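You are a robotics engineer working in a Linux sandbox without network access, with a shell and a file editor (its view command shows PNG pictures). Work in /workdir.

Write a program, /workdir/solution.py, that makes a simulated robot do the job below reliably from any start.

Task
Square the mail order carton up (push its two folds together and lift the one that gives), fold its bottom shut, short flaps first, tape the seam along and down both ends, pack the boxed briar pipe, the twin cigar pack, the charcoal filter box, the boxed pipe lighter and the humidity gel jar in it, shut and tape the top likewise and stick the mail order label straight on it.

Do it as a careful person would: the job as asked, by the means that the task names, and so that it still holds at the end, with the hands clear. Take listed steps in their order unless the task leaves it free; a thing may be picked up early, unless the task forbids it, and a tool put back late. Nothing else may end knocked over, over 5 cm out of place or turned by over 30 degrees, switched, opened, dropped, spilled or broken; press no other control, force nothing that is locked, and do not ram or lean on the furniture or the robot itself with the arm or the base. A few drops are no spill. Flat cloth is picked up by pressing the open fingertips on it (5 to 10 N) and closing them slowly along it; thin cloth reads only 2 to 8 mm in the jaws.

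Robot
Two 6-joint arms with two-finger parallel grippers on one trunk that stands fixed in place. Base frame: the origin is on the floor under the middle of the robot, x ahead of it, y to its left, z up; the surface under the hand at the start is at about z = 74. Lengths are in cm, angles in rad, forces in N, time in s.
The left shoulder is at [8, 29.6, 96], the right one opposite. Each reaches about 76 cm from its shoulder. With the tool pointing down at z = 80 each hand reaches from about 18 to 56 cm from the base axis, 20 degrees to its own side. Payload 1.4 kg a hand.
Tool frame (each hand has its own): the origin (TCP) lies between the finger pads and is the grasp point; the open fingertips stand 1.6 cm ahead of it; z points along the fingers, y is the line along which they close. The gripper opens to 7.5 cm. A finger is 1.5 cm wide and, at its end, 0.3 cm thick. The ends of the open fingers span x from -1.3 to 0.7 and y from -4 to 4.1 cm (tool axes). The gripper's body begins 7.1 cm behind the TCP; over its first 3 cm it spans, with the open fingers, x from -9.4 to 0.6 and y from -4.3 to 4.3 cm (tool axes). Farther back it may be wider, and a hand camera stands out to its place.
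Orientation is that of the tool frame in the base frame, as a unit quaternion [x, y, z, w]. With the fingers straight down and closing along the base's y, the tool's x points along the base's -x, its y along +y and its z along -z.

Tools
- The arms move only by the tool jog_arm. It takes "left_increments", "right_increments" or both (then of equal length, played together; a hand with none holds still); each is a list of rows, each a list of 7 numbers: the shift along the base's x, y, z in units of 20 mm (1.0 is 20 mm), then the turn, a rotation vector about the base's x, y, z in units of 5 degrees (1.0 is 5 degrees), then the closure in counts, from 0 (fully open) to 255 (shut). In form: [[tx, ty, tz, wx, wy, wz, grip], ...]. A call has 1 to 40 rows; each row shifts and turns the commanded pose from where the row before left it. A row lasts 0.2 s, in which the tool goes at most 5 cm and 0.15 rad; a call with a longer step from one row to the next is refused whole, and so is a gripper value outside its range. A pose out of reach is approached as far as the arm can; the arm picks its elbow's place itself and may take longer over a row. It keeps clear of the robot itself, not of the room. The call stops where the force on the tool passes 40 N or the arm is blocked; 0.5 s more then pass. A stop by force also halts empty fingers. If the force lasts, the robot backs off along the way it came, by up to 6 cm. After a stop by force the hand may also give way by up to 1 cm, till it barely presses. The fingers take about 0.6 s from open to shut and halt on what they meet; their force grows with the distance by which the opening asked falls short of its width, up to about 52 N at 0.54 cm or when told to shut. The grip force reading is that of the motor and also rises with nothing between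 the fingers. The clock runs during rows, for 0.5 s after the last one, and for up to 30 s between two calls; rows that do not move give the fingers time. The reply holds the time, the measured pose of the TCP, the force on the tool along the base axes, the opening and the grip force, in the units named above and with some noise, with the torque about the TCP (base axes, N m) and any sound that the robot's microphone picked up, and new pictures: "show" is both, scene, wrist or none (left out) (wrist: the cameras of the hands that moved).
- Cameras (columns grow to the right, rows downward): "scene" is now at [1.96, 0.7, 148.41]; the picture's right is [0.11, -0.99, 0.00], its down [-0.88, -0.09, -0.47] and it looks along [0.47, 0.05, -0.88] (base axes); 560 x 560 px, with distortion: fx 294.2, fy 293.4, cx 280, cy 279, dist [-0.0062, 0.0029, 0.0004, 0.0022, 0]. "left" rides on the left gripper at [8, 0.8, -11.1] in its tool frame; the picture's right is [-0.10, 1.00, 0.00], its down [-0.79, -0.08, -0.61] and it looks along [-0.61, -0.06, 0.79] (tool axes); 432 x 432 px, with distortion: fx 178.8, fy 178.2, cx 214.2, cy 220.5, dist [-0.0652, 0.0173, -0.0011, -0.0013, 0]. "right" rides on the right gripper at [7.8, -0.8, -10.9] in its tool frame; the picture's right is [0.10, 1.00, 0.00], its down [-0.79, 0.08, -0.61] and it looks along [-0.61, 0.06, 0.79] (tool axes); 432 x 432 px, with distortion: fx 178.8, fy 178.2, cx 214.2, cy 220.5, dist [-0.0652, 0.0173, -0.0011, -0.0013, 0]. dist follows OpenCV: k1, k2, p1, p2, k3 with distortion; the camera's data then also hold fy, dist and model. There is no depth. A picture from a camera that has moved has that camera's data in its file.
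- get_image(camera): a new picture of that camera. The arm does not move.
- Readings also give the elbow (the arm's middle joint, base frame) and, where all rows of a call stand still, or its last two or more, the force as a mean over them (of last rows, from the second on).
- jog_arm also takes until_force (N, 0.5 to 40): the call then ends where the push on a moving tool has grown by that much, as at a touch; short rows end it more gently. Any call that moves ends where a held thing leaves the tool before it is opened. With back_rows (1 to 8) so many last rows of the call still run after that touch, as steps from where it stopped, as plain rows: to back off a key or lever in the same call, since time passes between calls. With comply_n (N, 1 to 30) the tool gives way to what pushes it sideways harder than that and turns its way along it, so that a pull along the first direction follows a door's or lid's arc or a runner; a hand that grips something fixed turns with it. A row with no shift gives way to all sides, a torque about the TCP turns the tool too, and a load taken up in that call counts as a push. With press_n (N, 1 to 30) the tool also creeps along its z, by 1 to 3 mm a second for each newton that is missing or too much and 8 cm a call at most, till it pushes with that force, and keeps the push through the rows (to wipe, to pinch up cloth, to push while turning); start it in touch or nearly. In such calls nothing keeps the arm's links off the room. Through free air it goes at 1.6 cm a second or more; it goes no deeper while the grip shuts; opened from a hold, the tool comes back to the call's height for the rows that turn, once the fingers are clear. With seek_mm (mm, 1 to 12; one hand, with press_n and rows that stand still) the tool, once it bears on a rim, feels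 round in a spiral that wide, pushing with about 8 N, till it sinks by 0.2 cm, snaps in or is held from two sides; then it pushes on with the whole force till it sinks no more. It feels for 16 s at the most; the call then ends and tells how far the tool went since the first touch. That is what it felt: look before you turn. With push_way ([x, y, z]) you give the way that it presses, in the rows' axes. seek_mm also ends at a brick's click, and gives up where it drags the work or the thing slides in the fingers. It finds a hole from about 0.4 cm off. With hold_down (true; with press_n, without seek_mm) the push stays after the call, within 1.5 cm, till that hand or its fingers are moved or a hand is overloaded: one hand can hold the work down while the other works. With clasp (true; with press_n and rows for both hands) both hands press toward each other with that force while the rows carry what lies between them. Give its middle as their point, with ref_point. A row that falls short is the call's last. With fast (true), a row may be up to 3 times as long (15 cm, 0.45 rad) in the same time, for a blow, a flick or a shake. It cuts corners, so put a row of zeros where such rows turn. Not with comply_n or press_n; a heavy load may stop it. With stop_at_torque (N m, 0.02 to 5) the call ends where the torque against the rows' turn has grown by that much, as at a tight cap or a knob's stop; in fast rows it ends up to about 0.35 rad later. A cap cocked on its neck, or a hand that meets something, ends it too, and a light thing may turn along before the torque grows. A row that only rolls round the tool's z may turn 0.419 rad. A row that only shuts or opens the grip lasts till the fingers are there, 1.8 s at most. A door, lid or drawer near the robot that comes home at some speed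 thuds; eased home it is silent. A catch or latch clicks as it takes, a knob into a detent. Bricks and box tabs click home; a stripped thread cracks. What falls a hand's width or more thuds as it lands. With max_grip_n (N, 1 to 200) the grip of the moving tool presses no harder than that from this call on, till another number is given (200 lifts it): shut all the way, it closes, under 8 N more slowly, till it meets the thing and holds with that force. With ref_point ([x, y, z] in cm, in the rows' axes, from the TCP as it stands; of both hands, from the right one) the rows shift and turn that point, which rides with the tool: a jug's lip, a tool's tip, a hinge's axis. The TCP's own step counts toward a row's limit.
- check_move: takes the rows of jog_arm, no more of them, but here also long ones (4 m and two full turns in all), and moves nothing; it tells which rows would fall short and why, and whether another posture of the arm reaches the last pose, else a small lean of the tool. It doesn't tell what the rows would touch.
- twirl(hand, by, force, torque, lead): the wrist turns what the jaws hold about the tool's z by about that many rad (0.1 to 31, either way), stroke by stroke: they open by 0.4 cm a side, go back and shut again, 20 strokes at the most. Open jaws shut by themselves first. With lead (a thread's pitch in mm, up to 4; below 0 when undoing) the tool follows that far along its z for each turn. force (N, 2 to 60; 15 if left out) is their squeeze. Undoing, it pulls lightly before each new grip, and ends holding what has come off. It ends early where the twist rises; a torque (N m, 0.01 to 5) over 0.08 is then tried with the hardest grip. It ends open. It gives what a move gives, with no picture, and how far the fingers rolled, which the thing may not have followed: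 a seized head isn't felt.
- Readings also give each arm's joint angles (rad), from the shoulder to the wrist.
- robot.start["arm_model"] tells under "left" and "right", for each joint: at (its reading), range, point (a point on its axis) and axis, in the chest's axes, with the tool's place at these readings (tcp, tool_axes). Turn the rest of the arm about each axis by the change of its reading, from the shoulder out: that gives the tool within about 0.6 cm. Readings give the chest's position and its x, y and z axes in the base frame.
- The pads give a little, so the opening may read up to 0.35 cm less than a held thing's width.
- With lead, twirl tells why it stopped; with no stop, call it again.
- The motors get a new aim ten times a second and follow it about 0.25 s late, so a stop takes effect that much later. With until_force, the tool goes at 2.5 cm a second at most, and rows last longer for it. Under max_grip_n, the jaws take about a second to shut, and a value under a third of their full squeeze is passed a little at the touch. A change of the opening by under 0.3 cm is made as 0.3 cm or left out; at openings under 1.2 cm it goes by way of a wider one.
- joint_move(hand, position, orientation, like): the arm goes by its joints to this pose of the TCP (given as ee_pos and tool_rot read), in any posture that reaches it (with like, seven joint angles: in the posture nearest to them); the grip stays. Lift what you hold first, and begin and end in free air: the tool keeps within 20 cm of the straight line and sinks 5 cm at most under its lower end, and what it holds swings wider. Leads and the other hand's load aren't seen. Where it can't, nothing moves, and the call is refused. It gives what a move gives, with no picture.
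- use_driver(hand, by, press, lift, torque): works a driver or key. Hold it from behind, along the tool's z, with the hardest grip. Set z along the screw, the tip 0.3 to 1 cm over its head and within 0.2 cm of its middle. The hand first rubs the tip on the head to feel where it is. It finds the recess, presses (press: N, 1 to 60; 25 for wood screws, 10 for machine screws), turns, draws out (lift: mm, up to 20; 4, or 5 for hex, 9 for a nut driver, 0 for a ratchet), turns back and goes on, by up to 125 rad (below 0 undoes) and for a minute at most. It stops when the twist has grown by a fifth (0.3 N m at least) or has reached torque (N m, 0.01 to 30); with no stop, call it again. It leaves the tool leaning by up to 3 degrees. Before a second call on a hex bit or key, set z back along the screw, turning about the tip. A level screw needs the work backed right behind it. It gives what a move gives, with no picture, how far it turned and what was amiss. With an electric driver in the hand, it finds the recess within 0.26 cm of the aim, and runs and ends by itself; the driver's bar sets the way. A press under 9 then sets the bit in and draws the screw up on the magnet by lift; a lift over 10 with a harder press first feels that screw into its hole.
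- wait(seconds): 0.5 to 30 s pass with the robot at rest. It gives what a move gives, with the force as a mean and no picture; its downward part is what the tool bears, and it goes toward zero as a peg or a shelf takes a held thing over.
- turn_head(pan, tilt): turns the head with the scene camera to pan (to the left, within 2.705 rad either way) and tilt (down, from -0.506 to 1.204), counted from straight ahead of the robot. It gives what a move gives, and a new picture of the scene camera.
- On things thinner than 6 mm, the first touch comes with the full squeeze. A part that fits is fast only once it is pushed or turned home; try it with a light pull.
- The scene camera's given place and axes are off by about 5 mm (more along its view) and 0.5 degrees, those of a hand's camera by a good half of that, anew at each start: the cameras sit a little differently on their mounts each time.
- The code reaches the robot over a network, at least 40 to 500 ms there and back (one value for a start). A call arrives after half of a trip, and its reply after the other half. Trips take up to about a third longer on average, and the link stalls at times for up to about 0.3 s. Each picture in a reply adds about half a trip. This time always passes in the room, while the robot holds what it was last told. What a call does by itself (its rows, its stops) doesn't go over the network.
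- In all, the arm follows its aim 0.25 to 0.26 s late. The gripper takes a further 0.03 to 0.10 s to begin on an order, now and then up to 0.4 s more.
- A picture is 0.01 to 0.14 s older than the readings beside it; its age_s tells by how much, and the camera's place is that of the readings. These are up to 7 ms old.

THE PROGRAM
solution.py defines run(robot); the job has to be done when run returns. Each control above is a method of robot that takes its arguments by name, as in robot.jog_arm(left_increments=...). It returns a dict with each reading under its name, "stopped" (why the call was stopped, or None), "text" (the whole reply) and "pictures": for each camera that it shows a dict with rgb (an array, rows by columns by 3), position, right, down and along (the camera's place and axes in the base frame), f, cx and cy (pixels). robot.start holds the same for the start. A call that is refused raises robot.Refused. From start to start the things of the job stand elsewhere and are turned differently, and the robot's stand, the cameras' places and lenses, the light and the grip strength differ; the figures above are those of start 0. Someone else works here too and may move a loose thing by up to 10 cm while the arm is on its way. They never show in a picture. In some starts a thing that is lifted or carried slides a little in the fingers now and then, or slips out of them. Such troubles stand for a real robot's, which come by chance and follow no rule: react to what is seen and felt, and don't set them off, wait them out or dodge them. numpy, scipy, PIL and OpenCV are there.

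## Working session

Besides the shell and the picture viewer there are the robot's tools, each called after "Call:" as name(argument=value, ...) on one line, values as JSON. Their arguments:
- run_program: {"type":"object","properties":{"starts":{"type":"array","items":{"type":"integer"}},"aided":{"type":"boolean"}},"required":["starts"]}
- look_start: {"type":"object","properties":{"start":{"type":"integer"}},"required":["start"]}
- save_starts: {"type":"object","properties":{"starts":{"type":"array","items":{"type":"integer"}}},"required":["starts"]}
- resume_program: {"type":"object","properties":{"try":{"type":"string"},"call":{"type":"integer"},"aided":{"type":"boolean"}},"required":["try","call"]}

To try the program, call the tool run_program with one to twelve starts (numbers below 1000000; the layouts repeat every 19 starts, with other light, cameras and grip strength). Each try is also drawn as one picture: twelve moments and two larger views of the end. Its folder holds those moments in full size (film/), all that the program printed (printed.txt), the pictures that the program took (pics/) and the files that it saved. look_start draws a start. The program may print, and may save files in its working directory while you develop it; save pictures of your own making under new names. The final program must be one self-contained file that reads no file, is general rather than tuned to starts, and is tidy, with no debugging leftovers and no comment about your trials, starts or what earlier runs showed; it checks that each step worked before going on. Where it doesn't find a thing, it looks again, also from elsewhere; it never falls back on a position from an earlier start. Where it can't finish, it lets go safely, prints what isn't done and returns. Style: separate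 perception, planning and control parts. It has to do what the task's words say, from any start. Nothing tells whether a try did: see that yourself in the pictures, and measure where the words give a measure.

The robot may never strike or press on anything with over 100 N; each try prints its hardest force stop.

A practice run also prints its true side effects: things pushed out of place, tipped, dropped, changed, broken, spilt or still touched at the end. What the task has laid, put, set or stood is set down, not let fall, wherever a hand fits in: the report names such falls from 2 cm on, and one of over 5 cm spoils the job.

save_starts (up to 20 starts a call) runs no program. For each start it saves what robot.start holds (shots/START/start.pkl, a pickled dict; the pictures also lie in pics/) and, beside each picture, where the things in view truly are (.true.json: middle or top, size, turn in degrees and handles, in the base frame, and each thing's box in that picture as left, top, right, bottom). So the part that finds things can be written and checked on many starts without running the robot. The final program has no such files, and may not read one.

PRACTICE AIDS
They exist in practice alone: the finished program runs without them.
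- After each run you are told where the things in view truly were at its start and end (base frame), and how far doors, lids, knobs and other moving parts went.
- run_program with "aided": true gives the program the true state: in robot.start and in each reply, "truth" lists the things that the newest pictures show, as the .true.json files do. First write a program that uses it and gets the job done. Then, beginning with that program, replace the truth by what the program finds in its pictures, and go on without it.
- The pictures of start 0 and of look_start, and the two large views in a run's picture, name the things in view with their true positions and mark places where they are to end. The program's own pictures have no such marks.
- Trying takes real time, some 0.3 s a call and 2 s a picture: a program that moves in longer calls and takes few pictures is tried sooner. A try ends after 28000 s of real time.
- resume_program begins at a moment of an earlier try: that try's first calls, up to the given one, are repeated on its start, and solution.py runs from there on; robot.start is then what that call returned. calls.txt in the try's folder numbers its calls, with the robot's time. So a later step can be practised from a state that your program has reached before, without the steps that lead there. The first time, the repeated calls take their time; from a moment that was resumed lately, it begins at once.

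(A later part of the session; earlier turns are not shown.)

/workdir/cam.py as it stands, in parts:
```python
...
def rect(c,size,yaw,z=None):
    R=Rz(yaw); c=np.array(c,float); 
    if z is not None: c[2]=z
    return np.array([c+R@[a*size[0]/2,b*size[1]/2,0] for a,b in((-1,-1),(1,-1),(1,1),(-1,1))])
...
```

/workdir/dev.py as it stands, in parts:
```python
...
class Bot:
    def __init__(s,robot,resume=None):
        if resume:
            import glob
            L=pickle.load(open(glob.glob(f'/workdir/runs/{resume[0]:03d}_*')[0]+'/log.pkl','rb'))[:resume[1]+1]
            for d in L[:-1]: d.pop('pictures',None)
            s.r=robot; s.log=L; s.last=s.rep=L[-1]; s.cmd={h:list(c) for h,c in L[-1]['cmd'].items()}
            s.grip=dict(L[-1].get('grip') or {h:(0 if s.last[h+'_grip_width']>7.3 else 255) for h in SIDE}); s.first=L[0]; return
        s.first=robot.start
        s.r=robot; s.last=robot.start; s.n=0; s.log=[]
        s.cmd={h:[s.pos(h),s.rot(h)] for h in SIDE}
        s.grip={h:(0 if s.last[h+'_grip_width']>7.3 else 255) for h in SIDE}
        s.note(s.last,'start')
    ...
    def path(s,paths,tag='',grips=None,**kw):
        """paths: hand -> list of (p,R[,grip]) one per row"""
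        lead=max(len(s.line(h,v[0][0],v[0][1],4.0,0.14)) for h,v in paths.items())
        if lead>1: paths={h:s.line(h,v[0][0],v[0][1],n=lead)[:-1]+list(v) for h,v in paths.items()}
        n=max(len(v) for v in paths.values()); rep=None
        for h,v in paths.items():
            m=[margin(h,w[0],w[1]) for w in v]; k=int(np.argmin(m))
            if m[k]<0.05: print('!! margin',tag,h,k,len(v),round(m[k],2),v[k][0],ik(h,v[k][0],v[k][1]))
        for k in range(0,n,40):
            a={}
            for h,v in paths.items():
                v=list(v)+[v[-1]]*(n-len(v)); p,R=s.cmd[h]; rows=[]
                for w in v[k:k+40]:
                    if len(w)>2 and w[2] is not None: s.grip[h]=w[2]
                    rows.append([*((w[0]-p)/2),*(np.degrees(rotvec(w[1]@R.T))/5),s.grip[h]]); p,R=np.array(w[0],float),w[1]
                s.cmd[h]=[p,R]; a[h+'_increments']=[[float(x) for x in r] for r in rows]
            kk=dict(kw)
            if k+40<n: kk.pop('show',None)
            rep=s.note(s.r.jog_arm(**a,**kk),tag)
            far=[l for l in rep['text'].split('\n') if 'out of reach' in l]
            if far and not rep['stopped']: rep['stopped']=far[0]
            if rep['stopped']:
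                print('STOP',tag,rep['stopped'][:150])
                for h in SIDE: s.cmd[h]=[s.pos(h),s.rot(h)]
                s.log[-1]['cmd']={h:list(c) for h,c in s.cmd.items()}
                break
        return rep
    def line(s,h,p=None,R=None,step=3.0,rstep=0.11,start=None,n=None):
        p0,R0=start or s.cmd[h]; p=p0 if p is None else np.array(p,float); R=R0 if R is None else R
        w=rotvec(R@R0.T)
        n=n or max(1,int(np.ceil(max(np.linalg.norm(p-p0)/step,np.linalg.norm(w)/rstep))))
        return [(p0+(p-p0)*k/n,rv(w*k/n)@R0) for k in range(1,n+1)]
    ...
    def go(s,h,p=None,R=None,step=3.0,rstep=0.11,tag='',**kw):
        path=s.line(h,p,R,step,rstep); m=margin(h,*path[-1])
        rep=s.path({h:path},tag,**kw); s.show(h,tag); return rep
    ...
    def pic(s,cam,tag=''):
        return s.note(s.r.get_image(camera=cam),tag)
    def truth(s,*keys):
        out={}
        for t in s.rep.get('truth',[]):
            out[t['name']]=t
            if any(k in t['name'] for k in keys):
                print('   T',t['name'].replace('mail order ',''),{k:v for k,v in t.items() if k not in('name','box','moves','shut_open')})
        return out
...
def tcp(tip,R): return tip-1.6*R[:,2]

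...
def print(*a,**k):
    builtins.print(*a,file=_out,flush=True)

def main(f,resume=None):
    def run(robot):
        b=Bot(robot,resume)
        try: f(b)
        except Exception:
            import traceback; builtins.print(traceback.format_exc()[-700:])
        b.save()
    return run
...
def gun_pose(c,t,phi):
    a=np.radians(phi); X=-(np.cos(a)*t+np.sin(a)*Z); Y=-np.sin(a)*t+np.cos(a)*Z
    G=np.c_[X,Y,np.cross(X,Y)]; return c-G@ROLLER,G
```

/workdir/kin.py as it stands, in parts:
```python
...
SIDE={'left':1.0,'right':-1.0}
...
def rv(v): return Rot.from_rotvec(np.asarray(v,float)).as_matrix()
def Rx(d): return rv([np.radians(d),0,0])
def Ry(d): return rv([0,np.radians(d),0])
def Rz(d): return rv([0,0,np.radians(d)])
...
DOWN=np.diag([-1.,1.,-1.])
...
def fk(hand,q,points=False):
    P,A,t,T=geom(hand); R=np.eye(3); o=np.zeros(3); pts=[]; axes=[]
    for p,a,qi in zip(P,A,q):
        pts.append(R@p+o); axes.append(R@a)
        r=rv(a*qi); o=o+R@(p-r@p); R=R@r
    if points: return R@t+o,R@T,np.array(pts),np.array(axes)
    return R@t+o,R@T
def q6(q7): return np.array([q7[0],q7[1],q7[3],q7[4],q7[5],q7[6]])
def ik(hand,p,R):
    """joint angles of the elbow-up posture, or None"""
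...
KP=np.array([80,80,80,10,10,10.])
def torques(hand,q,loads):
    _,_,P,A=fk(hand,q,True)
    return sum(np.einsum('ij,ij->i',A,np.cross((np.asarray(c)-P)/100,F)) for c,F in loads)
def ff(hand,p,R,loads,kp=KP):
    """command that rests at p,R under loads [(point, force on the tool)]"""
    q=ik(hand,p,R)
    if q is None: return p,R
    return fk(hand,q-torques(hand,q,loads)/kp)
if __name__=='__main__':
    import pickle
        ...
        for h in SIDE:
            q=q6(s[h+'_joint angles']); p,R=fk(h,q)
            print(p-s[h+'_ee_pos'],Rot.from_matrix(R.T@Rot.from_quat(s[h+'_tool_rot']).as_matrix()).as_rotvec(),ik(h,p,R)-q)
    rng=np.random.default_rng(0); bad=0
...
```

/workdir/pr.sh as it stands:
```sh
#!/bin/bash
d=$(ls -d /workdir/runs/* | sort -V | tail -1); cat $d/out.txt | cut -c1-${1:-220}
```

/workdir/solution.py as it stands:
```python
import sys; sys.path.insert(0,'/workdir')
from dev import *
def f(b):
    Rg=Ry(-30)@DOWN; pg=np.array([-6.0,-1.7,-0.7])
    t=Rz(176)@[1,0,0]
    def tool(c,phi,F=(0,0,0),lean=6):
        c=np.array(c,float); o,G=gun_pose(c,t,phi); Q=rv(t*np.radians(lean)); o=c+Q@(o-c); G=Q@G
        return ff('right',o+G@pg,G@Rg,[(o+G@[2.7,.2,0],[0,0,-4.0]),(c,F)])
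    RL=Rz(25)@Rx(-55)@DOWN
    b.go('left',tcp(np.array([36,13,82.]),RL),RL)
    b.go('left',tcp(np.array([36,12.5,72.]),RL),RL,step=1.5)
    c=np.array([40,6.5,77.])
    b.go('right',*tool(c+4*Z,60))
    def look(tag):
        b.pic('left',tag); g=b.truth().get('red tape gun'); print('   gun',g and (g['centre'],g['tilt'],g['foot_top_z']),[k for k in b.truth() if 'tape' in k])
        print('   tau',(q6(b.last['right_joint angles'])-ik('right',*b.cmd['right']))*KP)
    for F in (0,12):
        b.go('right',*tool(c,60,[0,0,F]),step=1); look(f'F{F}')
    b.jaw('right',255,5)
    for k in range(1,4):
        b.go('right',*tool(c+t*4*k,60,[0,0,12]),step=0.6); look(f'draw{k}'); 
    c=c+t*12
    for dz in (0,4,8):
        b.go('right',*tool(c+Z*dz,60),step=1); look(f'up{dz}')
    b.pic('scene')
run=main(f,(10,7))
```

```bash
cd /workdir; ./pr.sh 200; python3 mont.py last left 4 0.9 - -8:
```

```text
#8          t=21.5 l pos [35.3  14.3  82.51] err [-0.15  0.11 -0.41] rerr [ 0.62  0.65 -0.25] F [ 3.  -0.4 -2. ] w 0.0 38.4 
#9          t=23.6 l pos [36.2  13.05 75.59] err [ 0.75 -0.64  2.67] rerr [-5.17 -3.5  -2.18] F [-2.4  3.3 11.9] w 0.0 37.8 
!! margin  right 6 7 -0.22 [ 33.66  10.48 103.87] [ 0.79  0.11  2.17 -0.26  1.21  2.28]
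STOP  right hand out of reach, approached as far as the arm can: row 1 (row 1: joint 6 at its end (1 is at the shoulder); short by 1.7 cm and 0.0 rad)
#10          t=24.5 r pos [ 38.03  -7.52 100.53] err [0. 0. 0.] rerr [0. 0. 0.] F [ 1.5 -0.3 -4.3] w 2.18 53.5 right hand out of reach, approached as far as the arm can: r
!! margin  right 18 19 -0.22 [33.77 10.59 99.77] [ 0.79  0.2   2.25 -0.43  1.21  2.28]
STOP  right hand out of reach, approached as far as the arm can: row 2 (row 2: joint 6 at its end (1 is at the shoulder); short by 1.2 cm and 0.017 rad)
#11          t=25.7 r pos [ 37.95  -6.78 100.7 ] err [0. 0. 0.] rerr [0. 0. 0.] F [ 1.2 -1.1 -2.9] w 2.18 52.7 right hand out of reach, approached as far as the arm can: r
   gun ([42.2, -9.5, 94.8], 79, [77.9, 111.6]) ['red tape gun']
   tau [-0.03 -0.07 -0.17  0.02  0.01 -0.02]
!! margin  right 19 20 -0.27 [30.77  7.15 89.12] [ 0.79  0.27  2.31 -0.16  1.22  2.33]
STOP  right hand out of reach, approached as far as the arm can: row 3 (row 3: joint 6 at its end (1 is at the shoulder); short by 1.1 cm and 0.017 rad)
#13          t=27.3 r pos [37.3  -5.56 99.88] err [0. 0. 0.] rerr [0. 0. 0.] F [-0.6 -0.9 -2.3] w 2.18 52.7 right hand out of reach, approached as far as the arm can: r
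   gun ([41.6, -8.4, 94.0], 78, [77.2, 110.8]) ['red tape gun']
   tau [ 0.01  0.1  -0.13  0.01 -0.01 -0.01]
!! margin jaw right 0 5 -0.01 [37.3  -5.56 99.88] [ 0.31 -0.05  2.35  0.03  0.87  2.07]
#15 jaw      t=29.3 r pos [37.3  -5.56 99.88] err [0. 0. 0.] rerr [0. 0. 0.] F [-0.3 -1.3 -3.1] w 2.18 53.1 
!! margin  right 32 33 -0.33 [26.93  7.23 89.17] [ 0.88  0.19  2.42 -0.2   1.3   2.39]
STOP  right hand out of reach, approached as far as the arm can: row 4 (row 4: joint 6 at its end (1 is at the shoulder); short by 0.8 cm and 0.017 rad)
#16          t=30.9 r pos [36.28 -4.62 98.9 ] err [0. 0. 0.] rerr [0. 0. 0.] F [ 0.6 -0.3 -3.7] w 2.18 53.2 right hand out of reach, approached as far as the arm can: r
   gun ([40.6, -7.6, 93.1], 76, [76.3, 109.8]) ['red tape gun']
   tau [-0.06 -0.01  0.08  0.01  0.    0.  ]
!! margin  right 33 34 -0.39 [23.16  7.33 89.22] [ 1.    0.12  2.51 -0.23  1.38  2.45]
STOP  right hand out of reach, approached as far as the arm can: row 4 (row 4: joint 6 at its end (1 is at the shoulder); short by 0.8 cm and 0.017 rad)
#18          t=32.7 r pos [35.17 -3.87 97.89] err [0. 0. 0.] rerr [0. 0. 0.] F [ 2.8 -0.1 -3.1] w 2.18 53.2 right hand out of reach, approached as far as the arm can: r
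   gun ([39.4, -6.9, 92.1], 74, [75.4, 108.8]) ['red tape gun']
   tau [ 0.07  0.02 -0.02  0.01  0.01 -0.02]
!! margin  right 35 36 -0.46 [19.46  7.49 89.31] [ 1.13  0.05  2.58 -0.25  1.49  2.52]
STOP  right hand out of reach, approached as far as the arm can: row 3 (row 3: joint 6 at its end (1 is at the shoulder); short by 0.7 cm and 0.017 rad)
#20          t=34.3 r pos [34.39 -3.32 97.27] err [0. 0. 0.] rerr [0. 0. 0.] F [ 2.9 -0.5 -3.7] w 2.18 53.1 right hand out of reach, approached as far as the arm can: r
   gun ([38.7, -6.4, 91.5], 73, [74.8, 108.2]) ['red tape gun']
   tau [ 0.07 -0.1   0.03  0.   -0.01  0.  ]
!! margin  right 19 20 -0.41 [21.66 11.6  99.77] [ 1.13 -0.01  2.52 -0.52  1.51  2.47]
STOP  right hand out of reach, approached as far as the arm can: row 1 (row 1: joint 6 at its end (1 is at the shoulder); short by 0.6 cm and 0.017 rad)
#22          t=35.6 r pos [34.09 -3.12 97.18] err [0. 0. 0.] rerr [0. 0. 0.] F [ 4.7  0.3 -4.4] w 2.18 53.0 right hand out of reach, approached as far as the arm can: r
   gun ([38.4, -6.2, 91.4], 73, [74.7, 108.1]) ['red tape gun']
   tau [ 0.06 -0.07  0.12 -0.02  0.03  0.01]
!! margin  right 20 21 -0.41 [ 21.59  11.47 103.9 ] [ 1.13 -0.13  2.43 -0.32  1.51  2.47]
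STOP  right hand out of reach, approached as far as the arm can: row 1 (row 1: joint 6 at its end (1 is at the shoulder); short by 0.6 cm and 0.017 rad)
#24          t=36.8 r pos [33.84 -2.88 97.27] err [0. 0. 0.] rerr [0. 0. 0.] F [ 2.  -0.7 -5.3] w 2.18 52.8 right hand out of reach, approached as far as the arm can: r
   gun ([38.2, -5.9, 91.5], 73, [74.9, 108.2]) ['red tape gun']
   tau [ 0.02 -0.06  0.04  0.01 -0.    0.01]
!! margin  right 21 22 -0.41 [ 21.52  11.32 107.99] [ 1.13 -0.2   2.31 -0.13  1.51  2.47]
STOP  right hand out of reach, approached as far as the arm can: row 1 (row 1: joint 6 at its end (1 is at the shoulder); short by 0.6 cm and 0.017 rad)
#26          t=38.0 r pos [33.72 -2.75 97.5 ] err [0. 0. 0.] rerr [0. 0. 0.] F [-1.7 -1.1 -4.1] w 2.18 53.0 right hand out of reach, approached as far as the arm can: r
   gun ([38.1, -5.7, 91.8], 73, [75.1, 108.5]) ['red tape gun']
   tau [-0.04 -0.03 -0.02 -0.02  0.01  0.03]
(778, 1556, 3)
```

View /workdir/v/a.png

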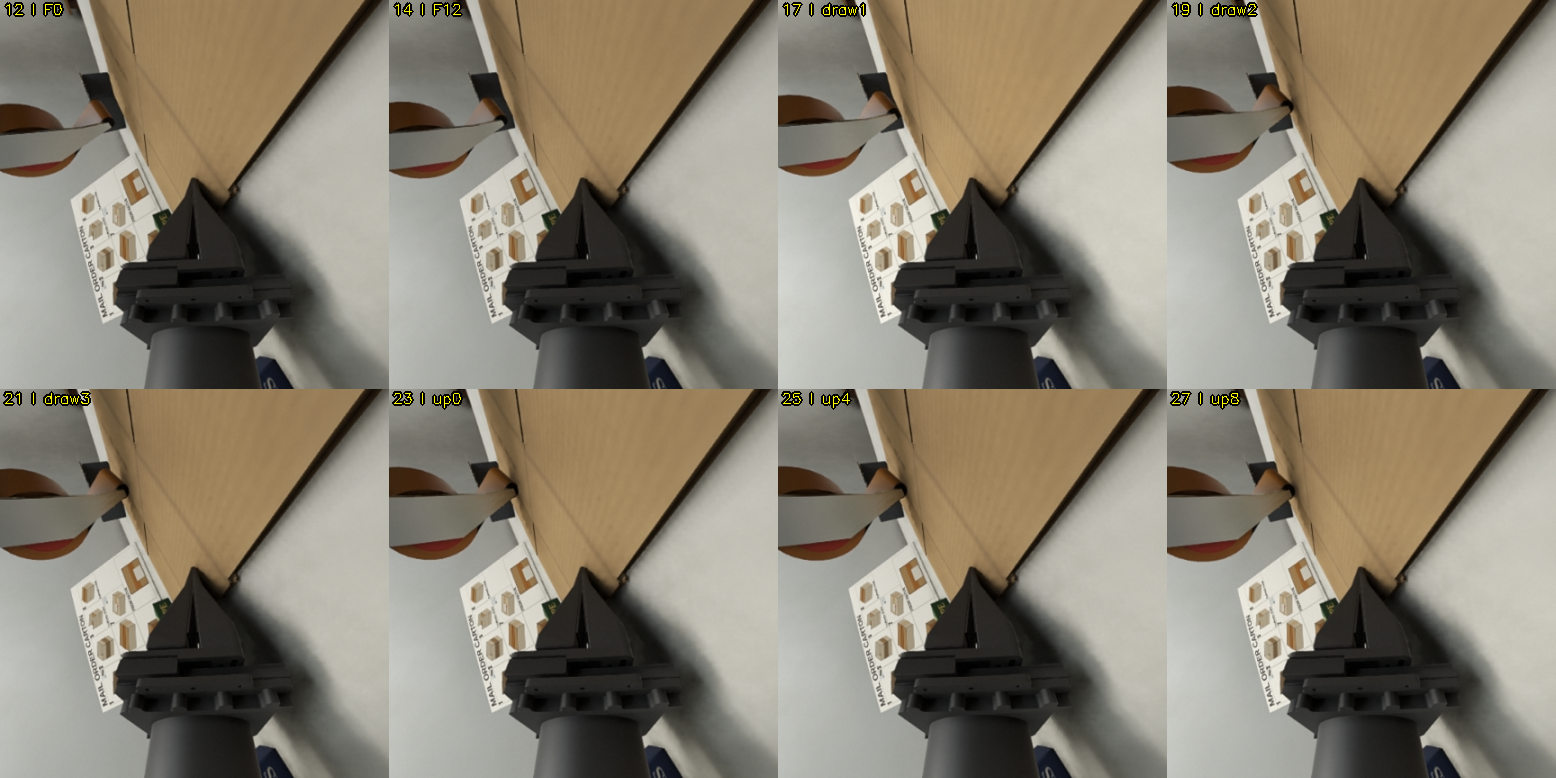

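```bash
cd /workdir; cat > dry.py <<'E'
"""dry run of solution.py on a robot that is always where it is told: prints reach problems"""
import sys,pickle,importlib,builtins,numpy as np
sys.path.insert(0,'/workdir')
import dev
from kin import *
class Fake:
    class Refused(Exception): pass
    def __init__(s,start): s.start=start; s.bot=None
    def rep(s,**k):
        d=dict(s.bot.last); d['stopped']=None; d['text']=''; d['pictures']={}
        tr={}
        for l in s.bot.log:
            for t in l.get('truth',[]): tr[t['name']]=t
        d['truth']=list(tr.values())
        for h in SIDE:
            p,R=s.bot.cmd[h]; d[h+'_ee_pos']=list(p); d[h+'_tool_rot']=list(Rot.from_matrix(R).as_quat()); q=ik(h,p,R)
            if q is not None: d[h+'_joint angles']=[q[0],q[1],0,*q[2:]]
        for h in SIDE:
            if h+'_increments' in k: s.t=getattr(s,'t',0)+len(k[h+'_increments'])*.2; break
        return d
    jog_arm=get_image=wait=turn_head=rep
init=dev.Bot.__init__
def init2(s,robot,resume=None): init(s,robot,resume); robot.bot=s
dev.Bot.__init__=init2; dev.Bot.save=lambda s:None
dev.print=lambda *a,**k: builtins.print(*a) if a and str(a[0]).startswith(('!!','>>')) else None
import solution
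solution.print=dev.print
F=Fake(pickle.load(open(f'/workdir/shots/{sys.argv[1] if len(sys.argv)>1 else 9}/start.pkl','rb')))
solution.run(F); print('dry ok, rows time',round(getattr(F,'t',0)))
E
sed -i 's/t=Rz(176)/t=Rz(205)/; s/c=np.array(\[40,6.5,77.\])/c=np.array([41,8,77.])/; s/\[36,13,82.\]/[33,13.5,82.]/; s/\[36,12.5,72.\]/[33,13.5,72.]/' solution.py; python3 dry.py
```

```text
dry ok, rows time 15
```

Call:
resume_program(try="runs/010_start9", call=7, aided=true)

```text
start 9: the program ran to its end; ended at 47 s after 21 calls; force stops 0; side effects: wc carton left is still touched; wc carton left bottom is still touched; wc gun is still touched; picture: runs/015_start9/film.png
truly, at the start (base frame, cm): mail order carton middle [37.0, 3.4, 74.2], turned -98.0 degrees; boxed briar pipe middle [58.5, 10.2, 75.9], turned -84.0 degrees; mail order carton inside top [32.6, 4.0, 82.8], turned -98.0 degrees; twin cigar pack middle [38.0, 39.1, 75.3], turned -84.0 degrees; charcoal filter box middle [46.7, 32.5, 75.7], turned 101.0 degrees; boxed pipe lighter middle [58.4, 27.5, 75.4], turned 21.0 degrees; humidity gel jar middle [27.9, 29.9, 75.9], turned -30.0 degrees; mail order label middle [48.9, -35.1, 81.5], turned -98.0 degrees; red tape gun middle [32.0, -47.0, 76.9], turned 2.0 degrees; label feeder middle [51.5, -35.4, 77.7], turned -98.0 degrees; mail order carton right wall middle [34.2, -17.4, 74.5], turned to 2.0 degrees (shut 90.0, open 0.0); mail order carton right bottom flap middle [25.2, -16.2, 74.5], turned to -0.0 degrees (shut 90.0, open 0.0); mail order carton back wall middle [34.7, -13.4, 75.2], turned to 178.0 degrees (shut 90.0, open 0.0); mail order carton back bottom flap middle [25.4, -12.1, 75.2], turned to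 0.0 degrees (shut 90.0, open 0.0); mail order carton back top flap middle [44.0, -14.7, 75.2], turned to 0.0 degrees (shut 90.0, open 0.0)
truly, at the end (base frame, cm): mail order carton middle [36.9, 2.7, 74.2], turned -97.0 degrees; boxed briar pipe middle [58.5, 10.2, 75.9], turned -84.0 degrees; mail order carton inside top [32.5, 3.3, 82.8], turned -97.0 degrees; twin cigar pack middle [38.0, 39.1, 75.3], turned -84.0 degrees; charcoal filter box middle [46.7, 32.5, 75.7], turned 101.0 degrees; boxed pipe lighter middle [58.4, 27.5, 75.4], turned 21.0 degrees; humidity gel jar middle [27.9, 29.9, 75.9], turned -30.0 degrees; mail order label middle [48.9, -35.1, 81.5], turned -98.0 degrees; mail order carton left bottom flap middle [28.5, 7.8, 74.9], turned to 0.0 degrees (shut 90.0, open 0.0); mail order carton left wall middle [37.4, 6.7, 74.9], turned to 2.0 degrees (shut 90.0, open 0.0); red tape gun middle [28.1, 2.0, 97.9], turned -3.0 degrees; mail order carton front bottom flap middle [27.6, 3.9, 74.2], turned to 0.0 degrees (shut 90.0, open 0.0); mail order carton left top flap middle [46.4, 5.5, 74.9], turned to 0.0 degrees (shut 90.0, open 0.0); mail order carton back bottom flap middle [25.4, -12.9, 75.2], turned to 0.0 degrees (shut 90.0, open 0.0); mail order carton back wall middle [34.7, -14.1, 75.2], turned to 178.0 degrees (shut 90.0, open 0.0); mail order carton back top flap middle [44.1, -15.3, 75.2], turned to 0.0 degrees (shut 90.0, open 0.0)
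truly, parts that move: mail order carton right wall turns from 90 (shut) to 0 (open) degrees: 2 at the start, 2 to 2 on the way, 2 at the end; mail order carton right bottom flap turns from 90 (shut) to 0 (open) degrees: -0 at the start, -0 to -0 on the way, -0 at the end; mail order carton back wall turns from 90 (shut) to 0 (open) degrees: 178 at the start, 178 to 178 on the way, 178 at the end; mail order carton back bottom flap turns from 90 (shut) to 0 (open) degrees: 0 at the start, 0 to 0 on the way, 0 at the end; mail order carton back top flap turns from 90 (shut) to 0 (open) degrees: 0 at the start, 0 to 0 on the way, 0 at the end; mail order carton left wall turns from 90 (shut) to 0 (open) degrees: 2 at the start, 2 to 2 on the way, 2 at the end; mail order carton left top flap turns from 90 (shut) to 0 (open) degrees: 0 at the start, 0 to 0 on the way, 0 at the end; mail order carton front top flap turns from 90 (shut) to 0 (open) degrees: 0 at the start, 0 to 0 on the way, 0 at the end
```

```bash
cd /workdir; ./pr.sh 150; python3 mont.py last left 4 0.9 - -8:
```

```text
#8          t=21.5 l pos [32.3  14.8  82.56] err [-0.15  0.11 -0.36] rerr [ 0.53  0.58 -0.11] F [ 3.4 -0.9 -3. ] w 0.0 38.4 
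#9          t=23.6 l pos [32.9  13.86 75.53] err [ 0.45 -0.83  2.61] rerr [-5.73 -3.11 -2.71] F [-2.2  2.8 12. ] w 0.0 37.8 
#10          t=25.5 r pos [ 33.22   7.16 100.32] err [-0.36 -0.77 -2.34] rerr [-4.83  4.04 -2.18] F [-6.5 -2.8 -5.4] w 2.18 53.5 
#11          t=27.2 r pos [33.59  7.43 96.65] err [-0.11 -0.58 -1.96] rerr [-4.55  3.61 -2.18] F [ 0.1 -0.9 -0.1] w 2.18 53.4 
   gun ([39.0, 7.4, 91.0], 77, [74.3, 107.7]) ['red tape gun']
   tau [-0.2   0.8   0.94  0.62  0.46  0.15]
#13          t=30.1 r pos [33.39  7.42 96.11] err [1.42 1.66 5.18] rerr [  9.75 -10.02   3.05] F [-3.4 -1.2  8.3] w 2.18 53.3 
   gun ([39.0, 7.4, 90.9], 76, [74.3, 107.6]) ['red tape gun']
   tau [ 0.12 -4.44 -3.25 -1.15 -0.61 -0.37]
#15 jaw      t=32.1 r pos [33.38  7.43 96.13] err [1.41 1.67 5.2 ] rerr [  9.79 -10.07   3.15] F [-1.  -0.8  8.6] w 2.18 53.3 
#16          t=34.2 r pos [30.35  5.89 95.78] err [2.01 1.87 4.53] rerr [ 10.11 -12.49   3.28] F [2.5 1.4 6.9] w 2.18 52.8 
   gun ([36.3, 5.9, 90.8], 76, [74.2, 107.3]) ['red tape gun']
   tau [-0.15 -3.12 -3.45 -1.56 -0.46 -0.59]
#18          t=36.7 r pos [26.84  4.17 95.74] err [2.12 1.89 4.23] rerr [  9.88 -12.79   3.3 ] F [2.9 1.4 6.9] w 2.18 52.7 
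   gun ([33.0, 4.1, 90.8], 75, [74.3, 107.3]) ['red tape gun']
   tau [-0.31 -2.79 -3.65 -1.55 -0.38 -0.69]
#20          t=39.1 r pos [23.13  2.56 95.84] err [2.03 2.04 4.14] rerr [  9.82 -12.73   2.97] F [3.6 1.9 6.1] w 2.18 53.0 
   gun ([29.3, 2.4, 90.9], 75, [74.4, 107.4]) ['red tape gun']
   tau [ 0.28 -2.94 -3.26 -1.6  -0.23 -0.6 ]
#22          t=41.8 r pos [22.69  2.45 96.53] err [-0.18 -0.57 -1.7 ] rerr [-3.98  2.22 -1.97] F [-2.  -1.9 -3.5] w 2.18 52.9 
   gun ([28.5, 2.3, 91.1], 76, [74.5, 107.7]) ['red tape gun']
   tau [0.12 0.26 1.43 0.48 0.46 0.05]
#24          t=43.8 r pos [22.49  2.29 99.49] err [-0.28 -0.66 -2.82] rerr [-5.46  4.4  -1.91] F [-0.3  0.2 -7.1] w 2.18 52.8 
   gun ([28.0, 1.9, 93.8], 76, [77.1, 110.5]) ['red tape gun']
   tau [-0.04  2.07  2.08  0.64  0.43  0.07]
#26          t=45.9 r pos [ 22.5    2.31 103.58] err [-0.16 -0.55 -2.79] rerr [-5.64  4.6  -1.8 ] F [ 3.3  1.4 -6.2] w 2.18 52.8 
   gun ([28.1, 2.0, 97.9], 76, [81.2, 114.5]) ['red tape gun']
   tau [-0.04  2.04  1.76  0.71  0.41  0.07]
(778, 1556, 3)
```

View /workdir/v/a.png

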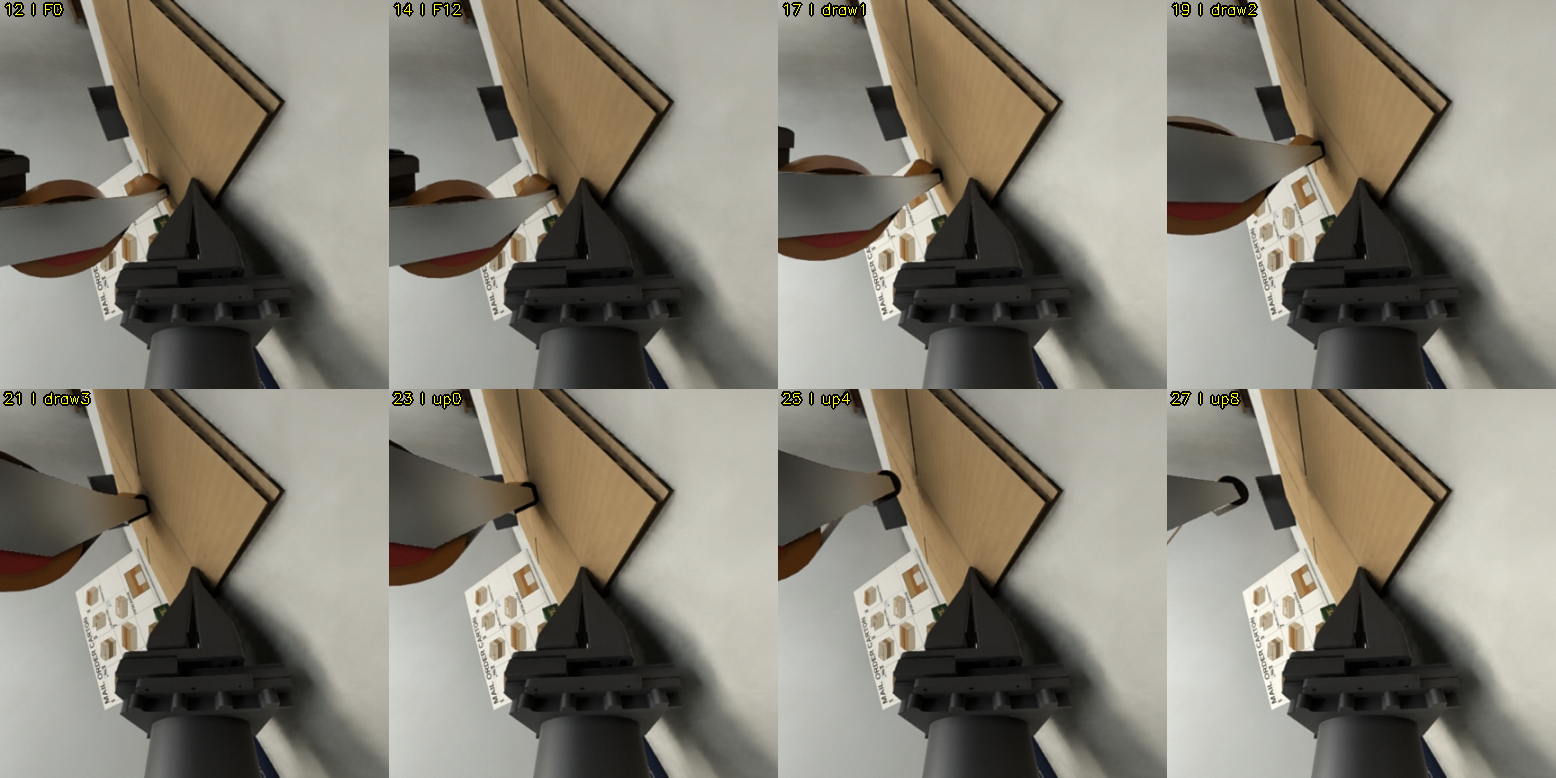

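```bash
cd /workdir; cat > solution.py <<'E'
import sys; sys.path.insert(0,'/workdir')
from dev import *
def f(b):
    Rg=Ry(-30)@DOWN; pg=np.array([-6.0,-1.7,-0.7])
    t=Rz(200)@[1,0,0]
    def tool(c,phi,F=(0,0,0),lean=-7):
        c=np.array(c,float); o,G=gun_pose(c,t,phi); Q=rv(t*np.radians(lean)); o=c+Q@(o-c); G=Q@G
        return ff('right',o+G@pg,G@Rg,[(o+G@[2.7,.2,0],[0,0,-4.0]),(c,F)])
    RL=Rz(25)@Rx(-55)@DOWN
    b.go('left',tcp(np.array([33,13.5,82.]),RL),RL)
    b.go('left',tcp(np.array([33,13.5,72.]),RL),RL,step=1.5)
    def look(tag):
        b.pic('left',tag); g=b.truth().get('red tape gun'); print('   gun',g and (g['centre'],g['tilt'],g['foot_top_z']),[k for k in b.truth() if 'tape' in k])
    for phi in (60,85,35):
        c=np.array([41,7.5,76.8])
        b.go('right',*tool(c+4*Z,phi)); b.go('right',*tool(c,phi),step=1)
        b.go('right',*tool(c,phi,[0,0,12]),step=1); look(f'{phi}')
        b.go('right',*tool(c+t*10,phi,[0,0,12]),step=0.6); look(f'draw'); 
        b.go('right',*tool(c+t*10+Z*4,phi),step=1); look(f'up')
run=main(f,(10,7))
E
python3 dry.py
```

```text
!! margin  right 0 6 0.03 [ 38.38  -6.11 103.02] [ 0.25 -0.02  2.31 -0.06  0.73  2.03]
!! margin  right 16 17 0.04 [24.7  -0.97 91.35] [ 0.52  0.17  2.62 -0.32  0.63  2.02]
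!! margin  right 0 11 0.04 [24.77 -0.85 92.33] [ 0.52  0.14  2.62 -0.31  0.62  2.02]
!! margin  right 8 9 0.04 [26.12  0.2  85.45] [ 0.54  0.6   2.66 -1.05  0.68  2.02]
!! margin  right 16 17 -0.01 [16.98 -3.29 85.94] [ 0.65  0.6   3.04 -1.47  0.77  2.06]
!! margin  right 3 12 -0.0 [17.47 -2.73 89.72] [ 0.65  0.43  3.06 -1.46  0.76  2.03]
dry ok, rows time 32
```

```bash
cd /workdir; sed -i 's/(60,85,35)/(60,85,42)/; s/t\*10/t*8/g' solution.py; python3 dry.py
```

```text
!! margin  right 0 6 0.03 [ 38.38  -6.11 103.02] [ 0.25 -0.02  2.31 -0.06  0.73  2.03]
!! margin  right 13 14 0.05 [26.59 -0.27 91.24] [ 0.51  0.23  2.54 -0.29  0.63  2.01]
!! margin  right 8 9 0.04 [28.07  0.7  87.23] [ 0.52  0.49  2.57 -0.77  0.65  2.02]
!! margin  right 13 14 0.0 [20.62 -2.13 87.71] [ 0.58  0.35  2.89 -0.99  0.7   2.06]
!! margin  right 0 12 0.01 [20.75 -1.99 88.65] [ 0.58  0.32  2.89 -0.99  0.7   2.05]
dry ok, rows time 30
```

Call:
resume_program(try="runs/010_start9", call=7, aided=true)

```text
start 9: the program ran to its end; ended at 65 s after 26 calls; force stops 0; side effects: wc carton left is still touched; wc carton left bottom is still touched; wc gun is still touched; picture: runs/016_start9/film.png
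truly, at the start (base frame, cm): mail order carton middle [37.0, 3.4, 74.2], turned -98.0 degrees; boxed briar pipe middle [58.5, 10.2, 75.9], turned -84.0 degrees; mail order carton inside top [32.6, 4.0, 82.8], turned -98.0 degrees; twin cigar pack middle [38.0, 39.1, 75.3], turned -84.0 degrees; charcoal filter box middle [46.7, 32.5, 75.7], turned 101.0 degrees; boxed pipe lighter middle [58.4, 27.5, 75.4], turned 21.0 degrees; humidity gel jar middle [27.9, 29.9, 75.9], turned -30.0 degrees; mail order label middle [48.9, -35.1, 81.5], turned -98.0 degrees; red tape gun middle [32.0, -47.0, 76.9], turned 2.0 degrees; label feeder middle [51.5, -35.4, 77.7], turned -98.0 degrees; mail order carton right wall middle [34.2, -17.4, 74.5], turned to 2.0 degrees (shut 90.0, open 0.0); mail order carton right bottom flap middle [25.2, -16.2, 74.5], turned to -0.0 degrees (shut 90.0, open 0.0); mail order carton back wall middle [34.7, -13.4, 75.2], turned to 178.0 degrees (shut 90.0, open 0.0); mail order carton back bottom flap middle [25.4, -12.1, 75.2], turned to 0.0 degrees (shut 90.0, open 0.0); mail order carton back top flap middle [44.0, -14.7, 75.2], turned to 0.0 degrees (shut 90.0, open 0.0)
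truly, at the end (base frame, cm): mail order carton middle [36.9, 2.8, 74.2], turned -97.0 degrees; boxed briar pipe middle [58.5, 10.2, 75.9], turned -84.0 degrees; mail order carton inside top [32.5, 3.4, 82.8], turned -97.0 degrees; twin cigar pack middle [38.0, 39.1, 75.3], turned -84.0 degrees; charcoal filter box middle [46.7, 32.5, 75.7], turned 101.0 degrees; boxed pipe lighter middle [58.4, 27.5, 75.4], turned 21.0 degrees; humidity gel jar middle [27.9, 29.9, 75.9], turned -30.0 degrees; mail order label middle [48.9, -35.1, 81.5], turned -98.0 degrees; mail order carton left bottom flap middle [28.5, 8.0, 74.8], turned to 0.2 degrees (shut 90.0, open 0.0); mail order carton left wall middle [37.4, 6.8, 74.9], turned to 2.0 degrees (shut 90.0, open 0.0); red tape gun middle [28.5, 0.6, 91.9], turned 22.0 degrees; mail order carton front bottom flap middle [27.6, 4.0, 74.2], turned to 0.0 degrees (shut 90.0, open 0.0); mail order carton left top flap middle [46.3, 5.7, 74.8], turned to 0.2 degrees (shut 90.0, open 0.0); mail order carton front top flap middle [46.2, 1.6, 74.2], turned to 0.0 degrees (shut 90.0, open 0.0); mail order carton back bottom flap middle [25.4, -12.8, 75.2], turned to 0.0 degrees (shut 90.0, open 0.0); mail order carton back wall middle [34.7, -14.0, 75.2], turned to 178.0 degrees (shut 90.0, open 0.0)
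truly, parts that move: mail order carton right wall turns from 90 (shut) to 0 (open) degrees: 2 at the start, 2 to 2 on the way, 2 at the end; mail order carton right bottom flap turns from 90 (shut) to 0 (open) degrees: -0 at the start, -0 to -0 on the way, -0 at the end; mail order carton back wall turns from 90 (shut) to 0 (open) degrees: 178 at the start, 178 to 178 on the way, 178 at the end; mail order carton back bottom flap turns from 90 (shut) to 0 (open) degrees: 0 at the start, 0 to 0 on the way, 0 at the end; mail order carton back top flap turns from 90 (shut) to 0 (open) degrees: 0 at the start, 0 to 0 on the way, 0 at the end; mail order carton left wall turns from 90 (shut) to 0 (open) degrees: 2 at the start, 2 to 2 on the way, 2 at the end; mail order carton left top flap turns from 90 (shut) to 0 (open) degrees: 0 at the start, 0 to 0.3 on the way, 0.2 at the end; mail order carton front top flap turns from 90 (shut) to 0 (open) degrees: 0 at the start, 0 to 0 on the way, 0 at the end
```

```bash
cd /workdir; ./pr.sh 150 | grep -v '^#'; python3 mont.py last left 5 1.2 0,40,280,320 -9:
```

```text
!! margin  right 0 6 0.03 [ 38.38  -6.11 103.02] [ 0.25 -0.02  2.31 -0.06  0.73  2.03]
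   gun ([40.6, 4.7, 91.0], 93, [74.5, 107.6]) ['red tape gun']
!! margin  right 13 14 0.05 [26.59 -0.27 91.24] [ 0.51  0.23  2.54 -0.29  0.63  2.01]
   gun ([34.5, 2.1, 90.9], 92, [74.6, 107.2]) ['red tape gun']
   gun ([32.6, 1.4, 92.8], 92, [76.2, 109.4]) ['red tape gun']
   gun ([45.7, 7.3, 90.8], 92, [74.9, 106.7]) ['red tape gun']
   gun ([40.6, 4.7, 91.3], 92, [74.9, 107.8]) ['red tape gun']
   gun ([38.1, 3.8, 92.4], 91, [76.8, 108.0]) ['red tape gun']
!! margin  right 8 9 0.04 [28.07  0.7  87.23] [ 0.52  0.49  2.57 -0.77  0.65  2.02]
   gun ([36.1, 3.5, 89.5], 94, [74.4, 104.5]) ['red tape gun']
!! margin  right 13 14 0.0 [20.62 -2.13 87.71] [ 0.58  0.35  2.89 -0.99  0.7   2.06]
   gun ([29.8, 0.7, 89.2], 95, [74.5, 103.9]) ['red tape gun']
!! margin  right 0 12 0.01 [20.75 -1.99 88.65] [ 0.58  0.32  2.89 -0.99  0.7   2.05]
   gun ([28.5, 0.6, 91.9], 95, [76.5, 107.3]) ['red tape gun']
(672, 1680, 3)
```

View /workdir/v/a.png

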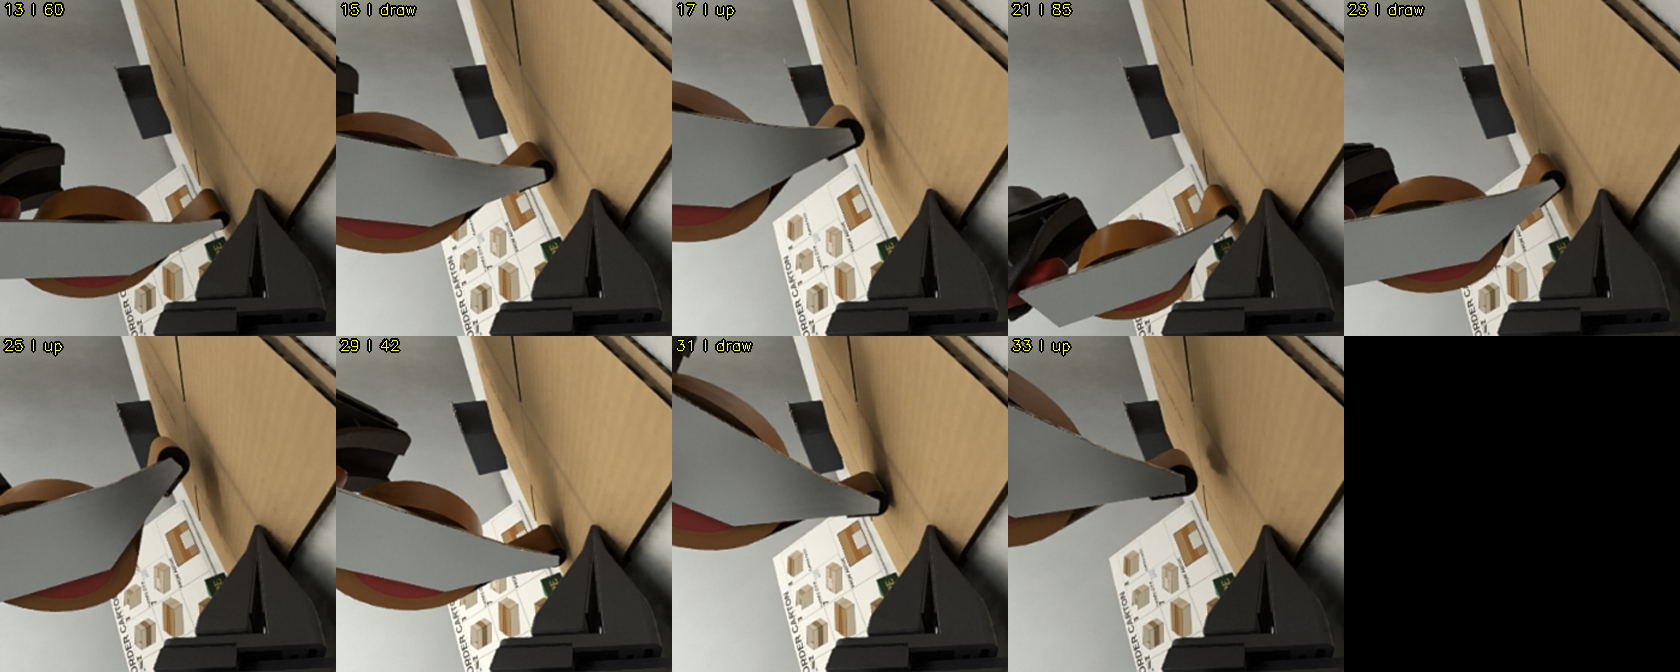

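```bash
cd /workdir
cat runs/005_start9/solution.py; cat runs/006_start9/solution.py; cat runs/009_start9/out.txt | cut -c1-170 | tail -32; python3 - <<'E'
import sys; sys.path.insert(0,'/workdir')
from dev import *
import builtins
L=pickle.load(open('/workdir/runs/006_start9/log.pkl','rb'))
for k in range(10,27):
    d=L[k]; s=''
    for h in SIDE:
        q=q6(d[h+'_joint angles']); tau=(q-ik(h,*d['cmd'][h]))*KP; p,R=fk(h,q); tip=p+1.6*R[:,2]
        J=np.array([torques(h,q,[(tip,e)]) for e in np.eye(3)]).T; W=1/np.array([.6,.8,.8,.15,.12,.1])
        F=np.linalg.lstsq(J*W[:,None],tau*W,rcond=None)[0]; s+=f' {h[0]} tip {tip.round(1)} F {F.round(1)}'
    builtins.print(k,d['tag'],round(d['clock']),s,[t['now'] for t in d.get('truth',[]) if t['name'].endswith(('left wall','right wall'))])
E
```

```text
import sys; sys.path.insert(0,'/workdir')
from dev import *
def run(robot):
    b=Bot(robot); T=b.truth()['mail order carton']
    c=np.array(T['centre']); c[2]=74; F=Rz(T['yaw']+90); u=F@[0,-1,0]; v=F@[1,0,0]; z=np.array([0,0,1.])
    def tcp(tip,R): return tip-1.6*R[:,2]
    RL=F@Rx(-45)@DOWN; RR=F@Rx(35)@DOWN
    b.grip={'left':255,'right':255}
    pl=c-14*u; pr=c+31.5*u
    b.both((tcp(pl+12*z,RL),RL),(tcp(pr+12*z,RR),RR),show='both'); b.angles()
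    b.both((tcp(pl+2*z,RL),RL),(tcp(pr+2*z,RR),RR),step=2)
    zz={}
    for h,p,R in(('left',pl,RL),('right',pr,RR)):
        b.go(h,tcp(p-1.5*z,R),step=.2,until_force=6,tag='touch'); zz[h]=b.pos(h)[2]+1.6*R[2,2]-74; print(zz)
        b.go(h,tcp(p+(zz[h]+0.1)*z,R))
    b.pic('scene'); b.pic('left'); b.pic('right')
    b.both((tcp(c-12.5*u+(zz['left']+.1)*z,RL),RL),(tcp(c+29*u+(zz['right']+.1)*z,RR),RR),step=.3,tag='push',show='both'); b.angles()
    H=c+12.5*u+zz['right']*z
    def arc(a,r=15.8): a=np.radians(a); return tcp(H+r*(np.cos(a)*u+np.sin(a)*z),RR),RR
    a0=0
    for a1 in (10,30,60,90):
        b.path({'right':[arc(a) for a in np.arange(a0+2,a1+.1,2)]},f'arc{a1}',show='scene'); b.show('left'); b.show('right'); b.angles(); a0=a1
    b.save()
import sys; sys.path.insert(0,'/workdir')
from dev import *
def run(robot):
    b=Bot(robot,(5,14))
    c=np.array([37,3.4,74]); F=Rz(-8); u=F@[0,-1,0]; v=F@[1,0,0]; z=Z
    RL=F@Rx(-45)@DOWN; RR=F@Rx(35)@DOWN
    H=c+12.5*u+.5*z
    def arc(a,r=15.8): a=np.radians(a); return tcp(H+r*(np.cos(a)*u+np.sin(a)*z),RR),RR
    b.jaw('right',255,5,show='scene'); b.angles()
    b.go('left',b.cmd['left'][0]-2*u,step=.5); b.angles()
    a0=90
    for a1 in (100,110,120,110,100,90,80,60):
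        b.path({'right':[arc(a) for a in np.linspace(a0,a1,6)[1:]]},f'arc{a1}',show='scene' if a1 in(120,90,60) else 'none'); b.show('left'); b.show('right'); b.angles(); a0=a1
    b.go('right',b.cmd['right'][0]+6*u+3*z); b.angles()
    for k in range(3):
        b.note(robot.wait(seconds=5),'wait'); b.angles()
    b.pic('scene'); b.pic('left')
    b.save()
   A lw=111 rw=111 [([37.0, 6.0, 74.3], -99.0, 1)]
   A lw=111 rw=111 [([37.0, 6.0, 74.3], -99.0, 1)]
   A lw=53 rw=53 [([37.1, 6.0, 74.2], -99.0, 0)]
   A lw=111 rw=111 [([37.0, 5.9, 74.3], -99.0, 1)]
   A lw=54 rw=54 [([37.0, 5.9, 74.2], -99.0, 0)]
   A lw=112 rw=112 [([37.0, 5.9, 74.3], -99.0, 1)]
   A lw=54 rw=54 [([37.0, 5.9, 74.2], -99.0, 0)]
   A lw=112 rw=112 [([37.0, 5.8, 74.4], -99.0, 1)]
#34          t=143.1 l pos [40.09 23.71 75.39] err [ 0.22 -0.12  0.27] rerr [ 0.07 -0.42  0.1 ] F [-4.3 -1.5  1.2] w 0.0 38.3 
   A lw=97 rw=97 [([37.5, 9.5, 74.2], -99.0, 0)]
   A lw=112 rw=112 [([37.6, 10.3, 74.2], -99.0, 0)]
10 push 19  l tip [39.1 16.5 73.9] F [0.3 2.8 2.1] r tip [ 32.9 -25.7  74.6] F [-0.2 -1.5  1.2] [2.0, 2.0]
11 arc10 21  l tip [39.1 16.5 73.9] F [0.3 2.8 2.1] r tip [ 32.6 -24.7  76.7] F [-0.2  0.4 -2.2] [2.0, 2.0]
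12 arc30 24  l tip [39.1 16.5 73.9] F [0.3 2.8 2.1] r tip [ 32.7 -24.   81.3] F [-0.8 -3.  -2.3] [2.0, 2.0]
13 arc60 27  l tip [39.7 17.7 73.9] F [0.9 7.4 4.4] r tip [ 32.7 -21.1  86. ] F [ -2.4 -11.6  -0.3] [2.0, 2.0]
14 arc90 31  l tip [41.3 19.9 73.9] F [ 1.6 14.5  8.6] r tip [ 31.8 -15.7  87.5] F [ -3.6 -17.3   2.6] [35.5, 35.5]
15 jaw 33  l tip [40.3 17.3 73.9] F [1.5 5.9 2.4] r tip [34.5 -9.9 89.9] F [-0.6 -2.9  0.1] [75.2, 75.2]
16  35  l tip [39.7 18.1 73.9] F [ 1.   1.1 -0.3] r tip [34.6 -9.9 90. ] F [-0.5 -2.7  0.2] [73.1, 73.1]
17 arc100 37  l tip [39.7 18.1 73.9] F [ 0.9  1.  -0.1] r tip [35.  -6.9 89.8] F [-0.7 -2.   0.6] [82.7, 82.7]
18 arc110 38  l tip [39.7 18.1 73.9] F [ 0.9  1.  -0.1] r tip [35.3 -4.3 89.1] F [-0.8 -1.8  0.8] [96.9, 96.9]
19 arc120 40  l tip [39.7 18.2 73.9] F [0.9 1.3 0.1] r tip [35.7 -1.8 88. ] F [-0.7 -2.2  1.4] [110.8, 110.8]
20 arc110 42  l tip [39.7 18.2 73.9] F [0.9 1.3 0.1] r tip [36.  -3.6 88.9] F [ 0.1  1.2 -2.3] [103.6, 103.6]
21 arc100 44  l tip [39.7 18.2 73.9] F [0.9 1.3 0.1] r tip [35.7 -6.3 89.5] F [ 0.2  1.3 -2.7] [92.2, 92.2]
22 arc90 45  l tip [39.7 18.2 73.9] F [0.9 1.3 0.1] r tip [35.2 -8.9 89.9] F [ 0.1  1.3 -2.5] [81.5, 81.5]
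23 arc80 47  l tip [39.6 18.2 73.9] F [0.8 1.4 0.2] r tip [ 34.8 -11.6  89.7] F [ 0.1  1.2 -2.2] [71.4, 71.4]
24 arc60 49  l tip [39.6 18.1 74. ] F [0.8 1.3 0.3] r tip [ 34.1 -16.5  88.1] F [ 0.2  1.8 -2.4] [53.6, 53.6]
25  50  l tip [39.5 18.1 74. ] F [0.7 1.4 0.4] r tip [ 32.8 -22.5  90.7] F [-0.4  2.7 -4.1] [41.6, 41.6]
26 wait 56  l tip [39.5 18.1 74. ] F [0.7 1.4 0.4] r tip [ 32.8 -22.5  90.7] F [-0.4  2.7 -4.2] [41.5, 41.5]
```

```bash
cd /workdir; cat > lay.py <<'E'
import json,glob,cv2,numpy as np
from cam import rect
from kin import *
def things(i):
    T={}
    for f in sorted(glob.glob(f'/workdir/shots/{i}/pics/*.true.json')):
        for t in json.load(open(f))['things']: T[t['name']]=t
    return T
if __name__=='__main__':
  S=2.6; ims=[]
  def px(P): P=np.asarray(P); return np.c_[(58-P[...,1])*S,(92-P[...,0])*S].astype(np.int32)
  for i in range(19):
    T=things(i); im=np.full((int(88*S),int(130*S),3),245,np.uint8)
    for g in range(20,90,10): cv2.line(im,tuple(px([[g,58]])[0]),tuple(px([[g,-72]])[0]),(215,215,215))
    for g in range(-70,60,10): cv2.line(im,tuple(px([[4,g]])[0]),tuple(px([[92,g]])[0]),(215,215,215) if g else (150,150,150))
    for y in(30,-30): cv2.circle(im,tuple(px([[6,y]])[0]),12,(0,0,0),2)
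    col={'pipe':(0,140,0),'cigar':(120,170,200),'filter':(200,60,0),'lighter':(0,0,220),'jar':(0,200,230),'label':(90,90,90),'gun':(0,0,150),'feeder':(0,0,0),'leaflet':(200,0,200)}
    for n,t in T.items():
        if n=='mail order carton':
            c=np.array(t['centre'])+Rz(t['yaw'])@[8.5,0,0]; cv2.fillPoly(im,[px(rect(c,[42,27],t['yaw']))],(110,160,200))
        elif 'mail order carton' not in n:
            k=n.split()[-1]; k={'pack':'cigar','box':'filter'}.get(k,k); cv2.polylines(im,[px(rect(t['centre'],t['size'],t['yaw']))],True,col[k],2)
    cv2.putText(im,str(i),(4,18),0,.6,(0,0,0),2); cv2.rectangle(im,(0,0),im.shape[1::-1],(0,0,0)); ims.append(im)
  ims.append(ims[0]*0)
  cv2.imwrite('v/a.png',np.vstack([np.hstack(ims[k:k+5]) for k in range(0,20,5)]))
E
python3 lay.py
```

```text
(no output)
```

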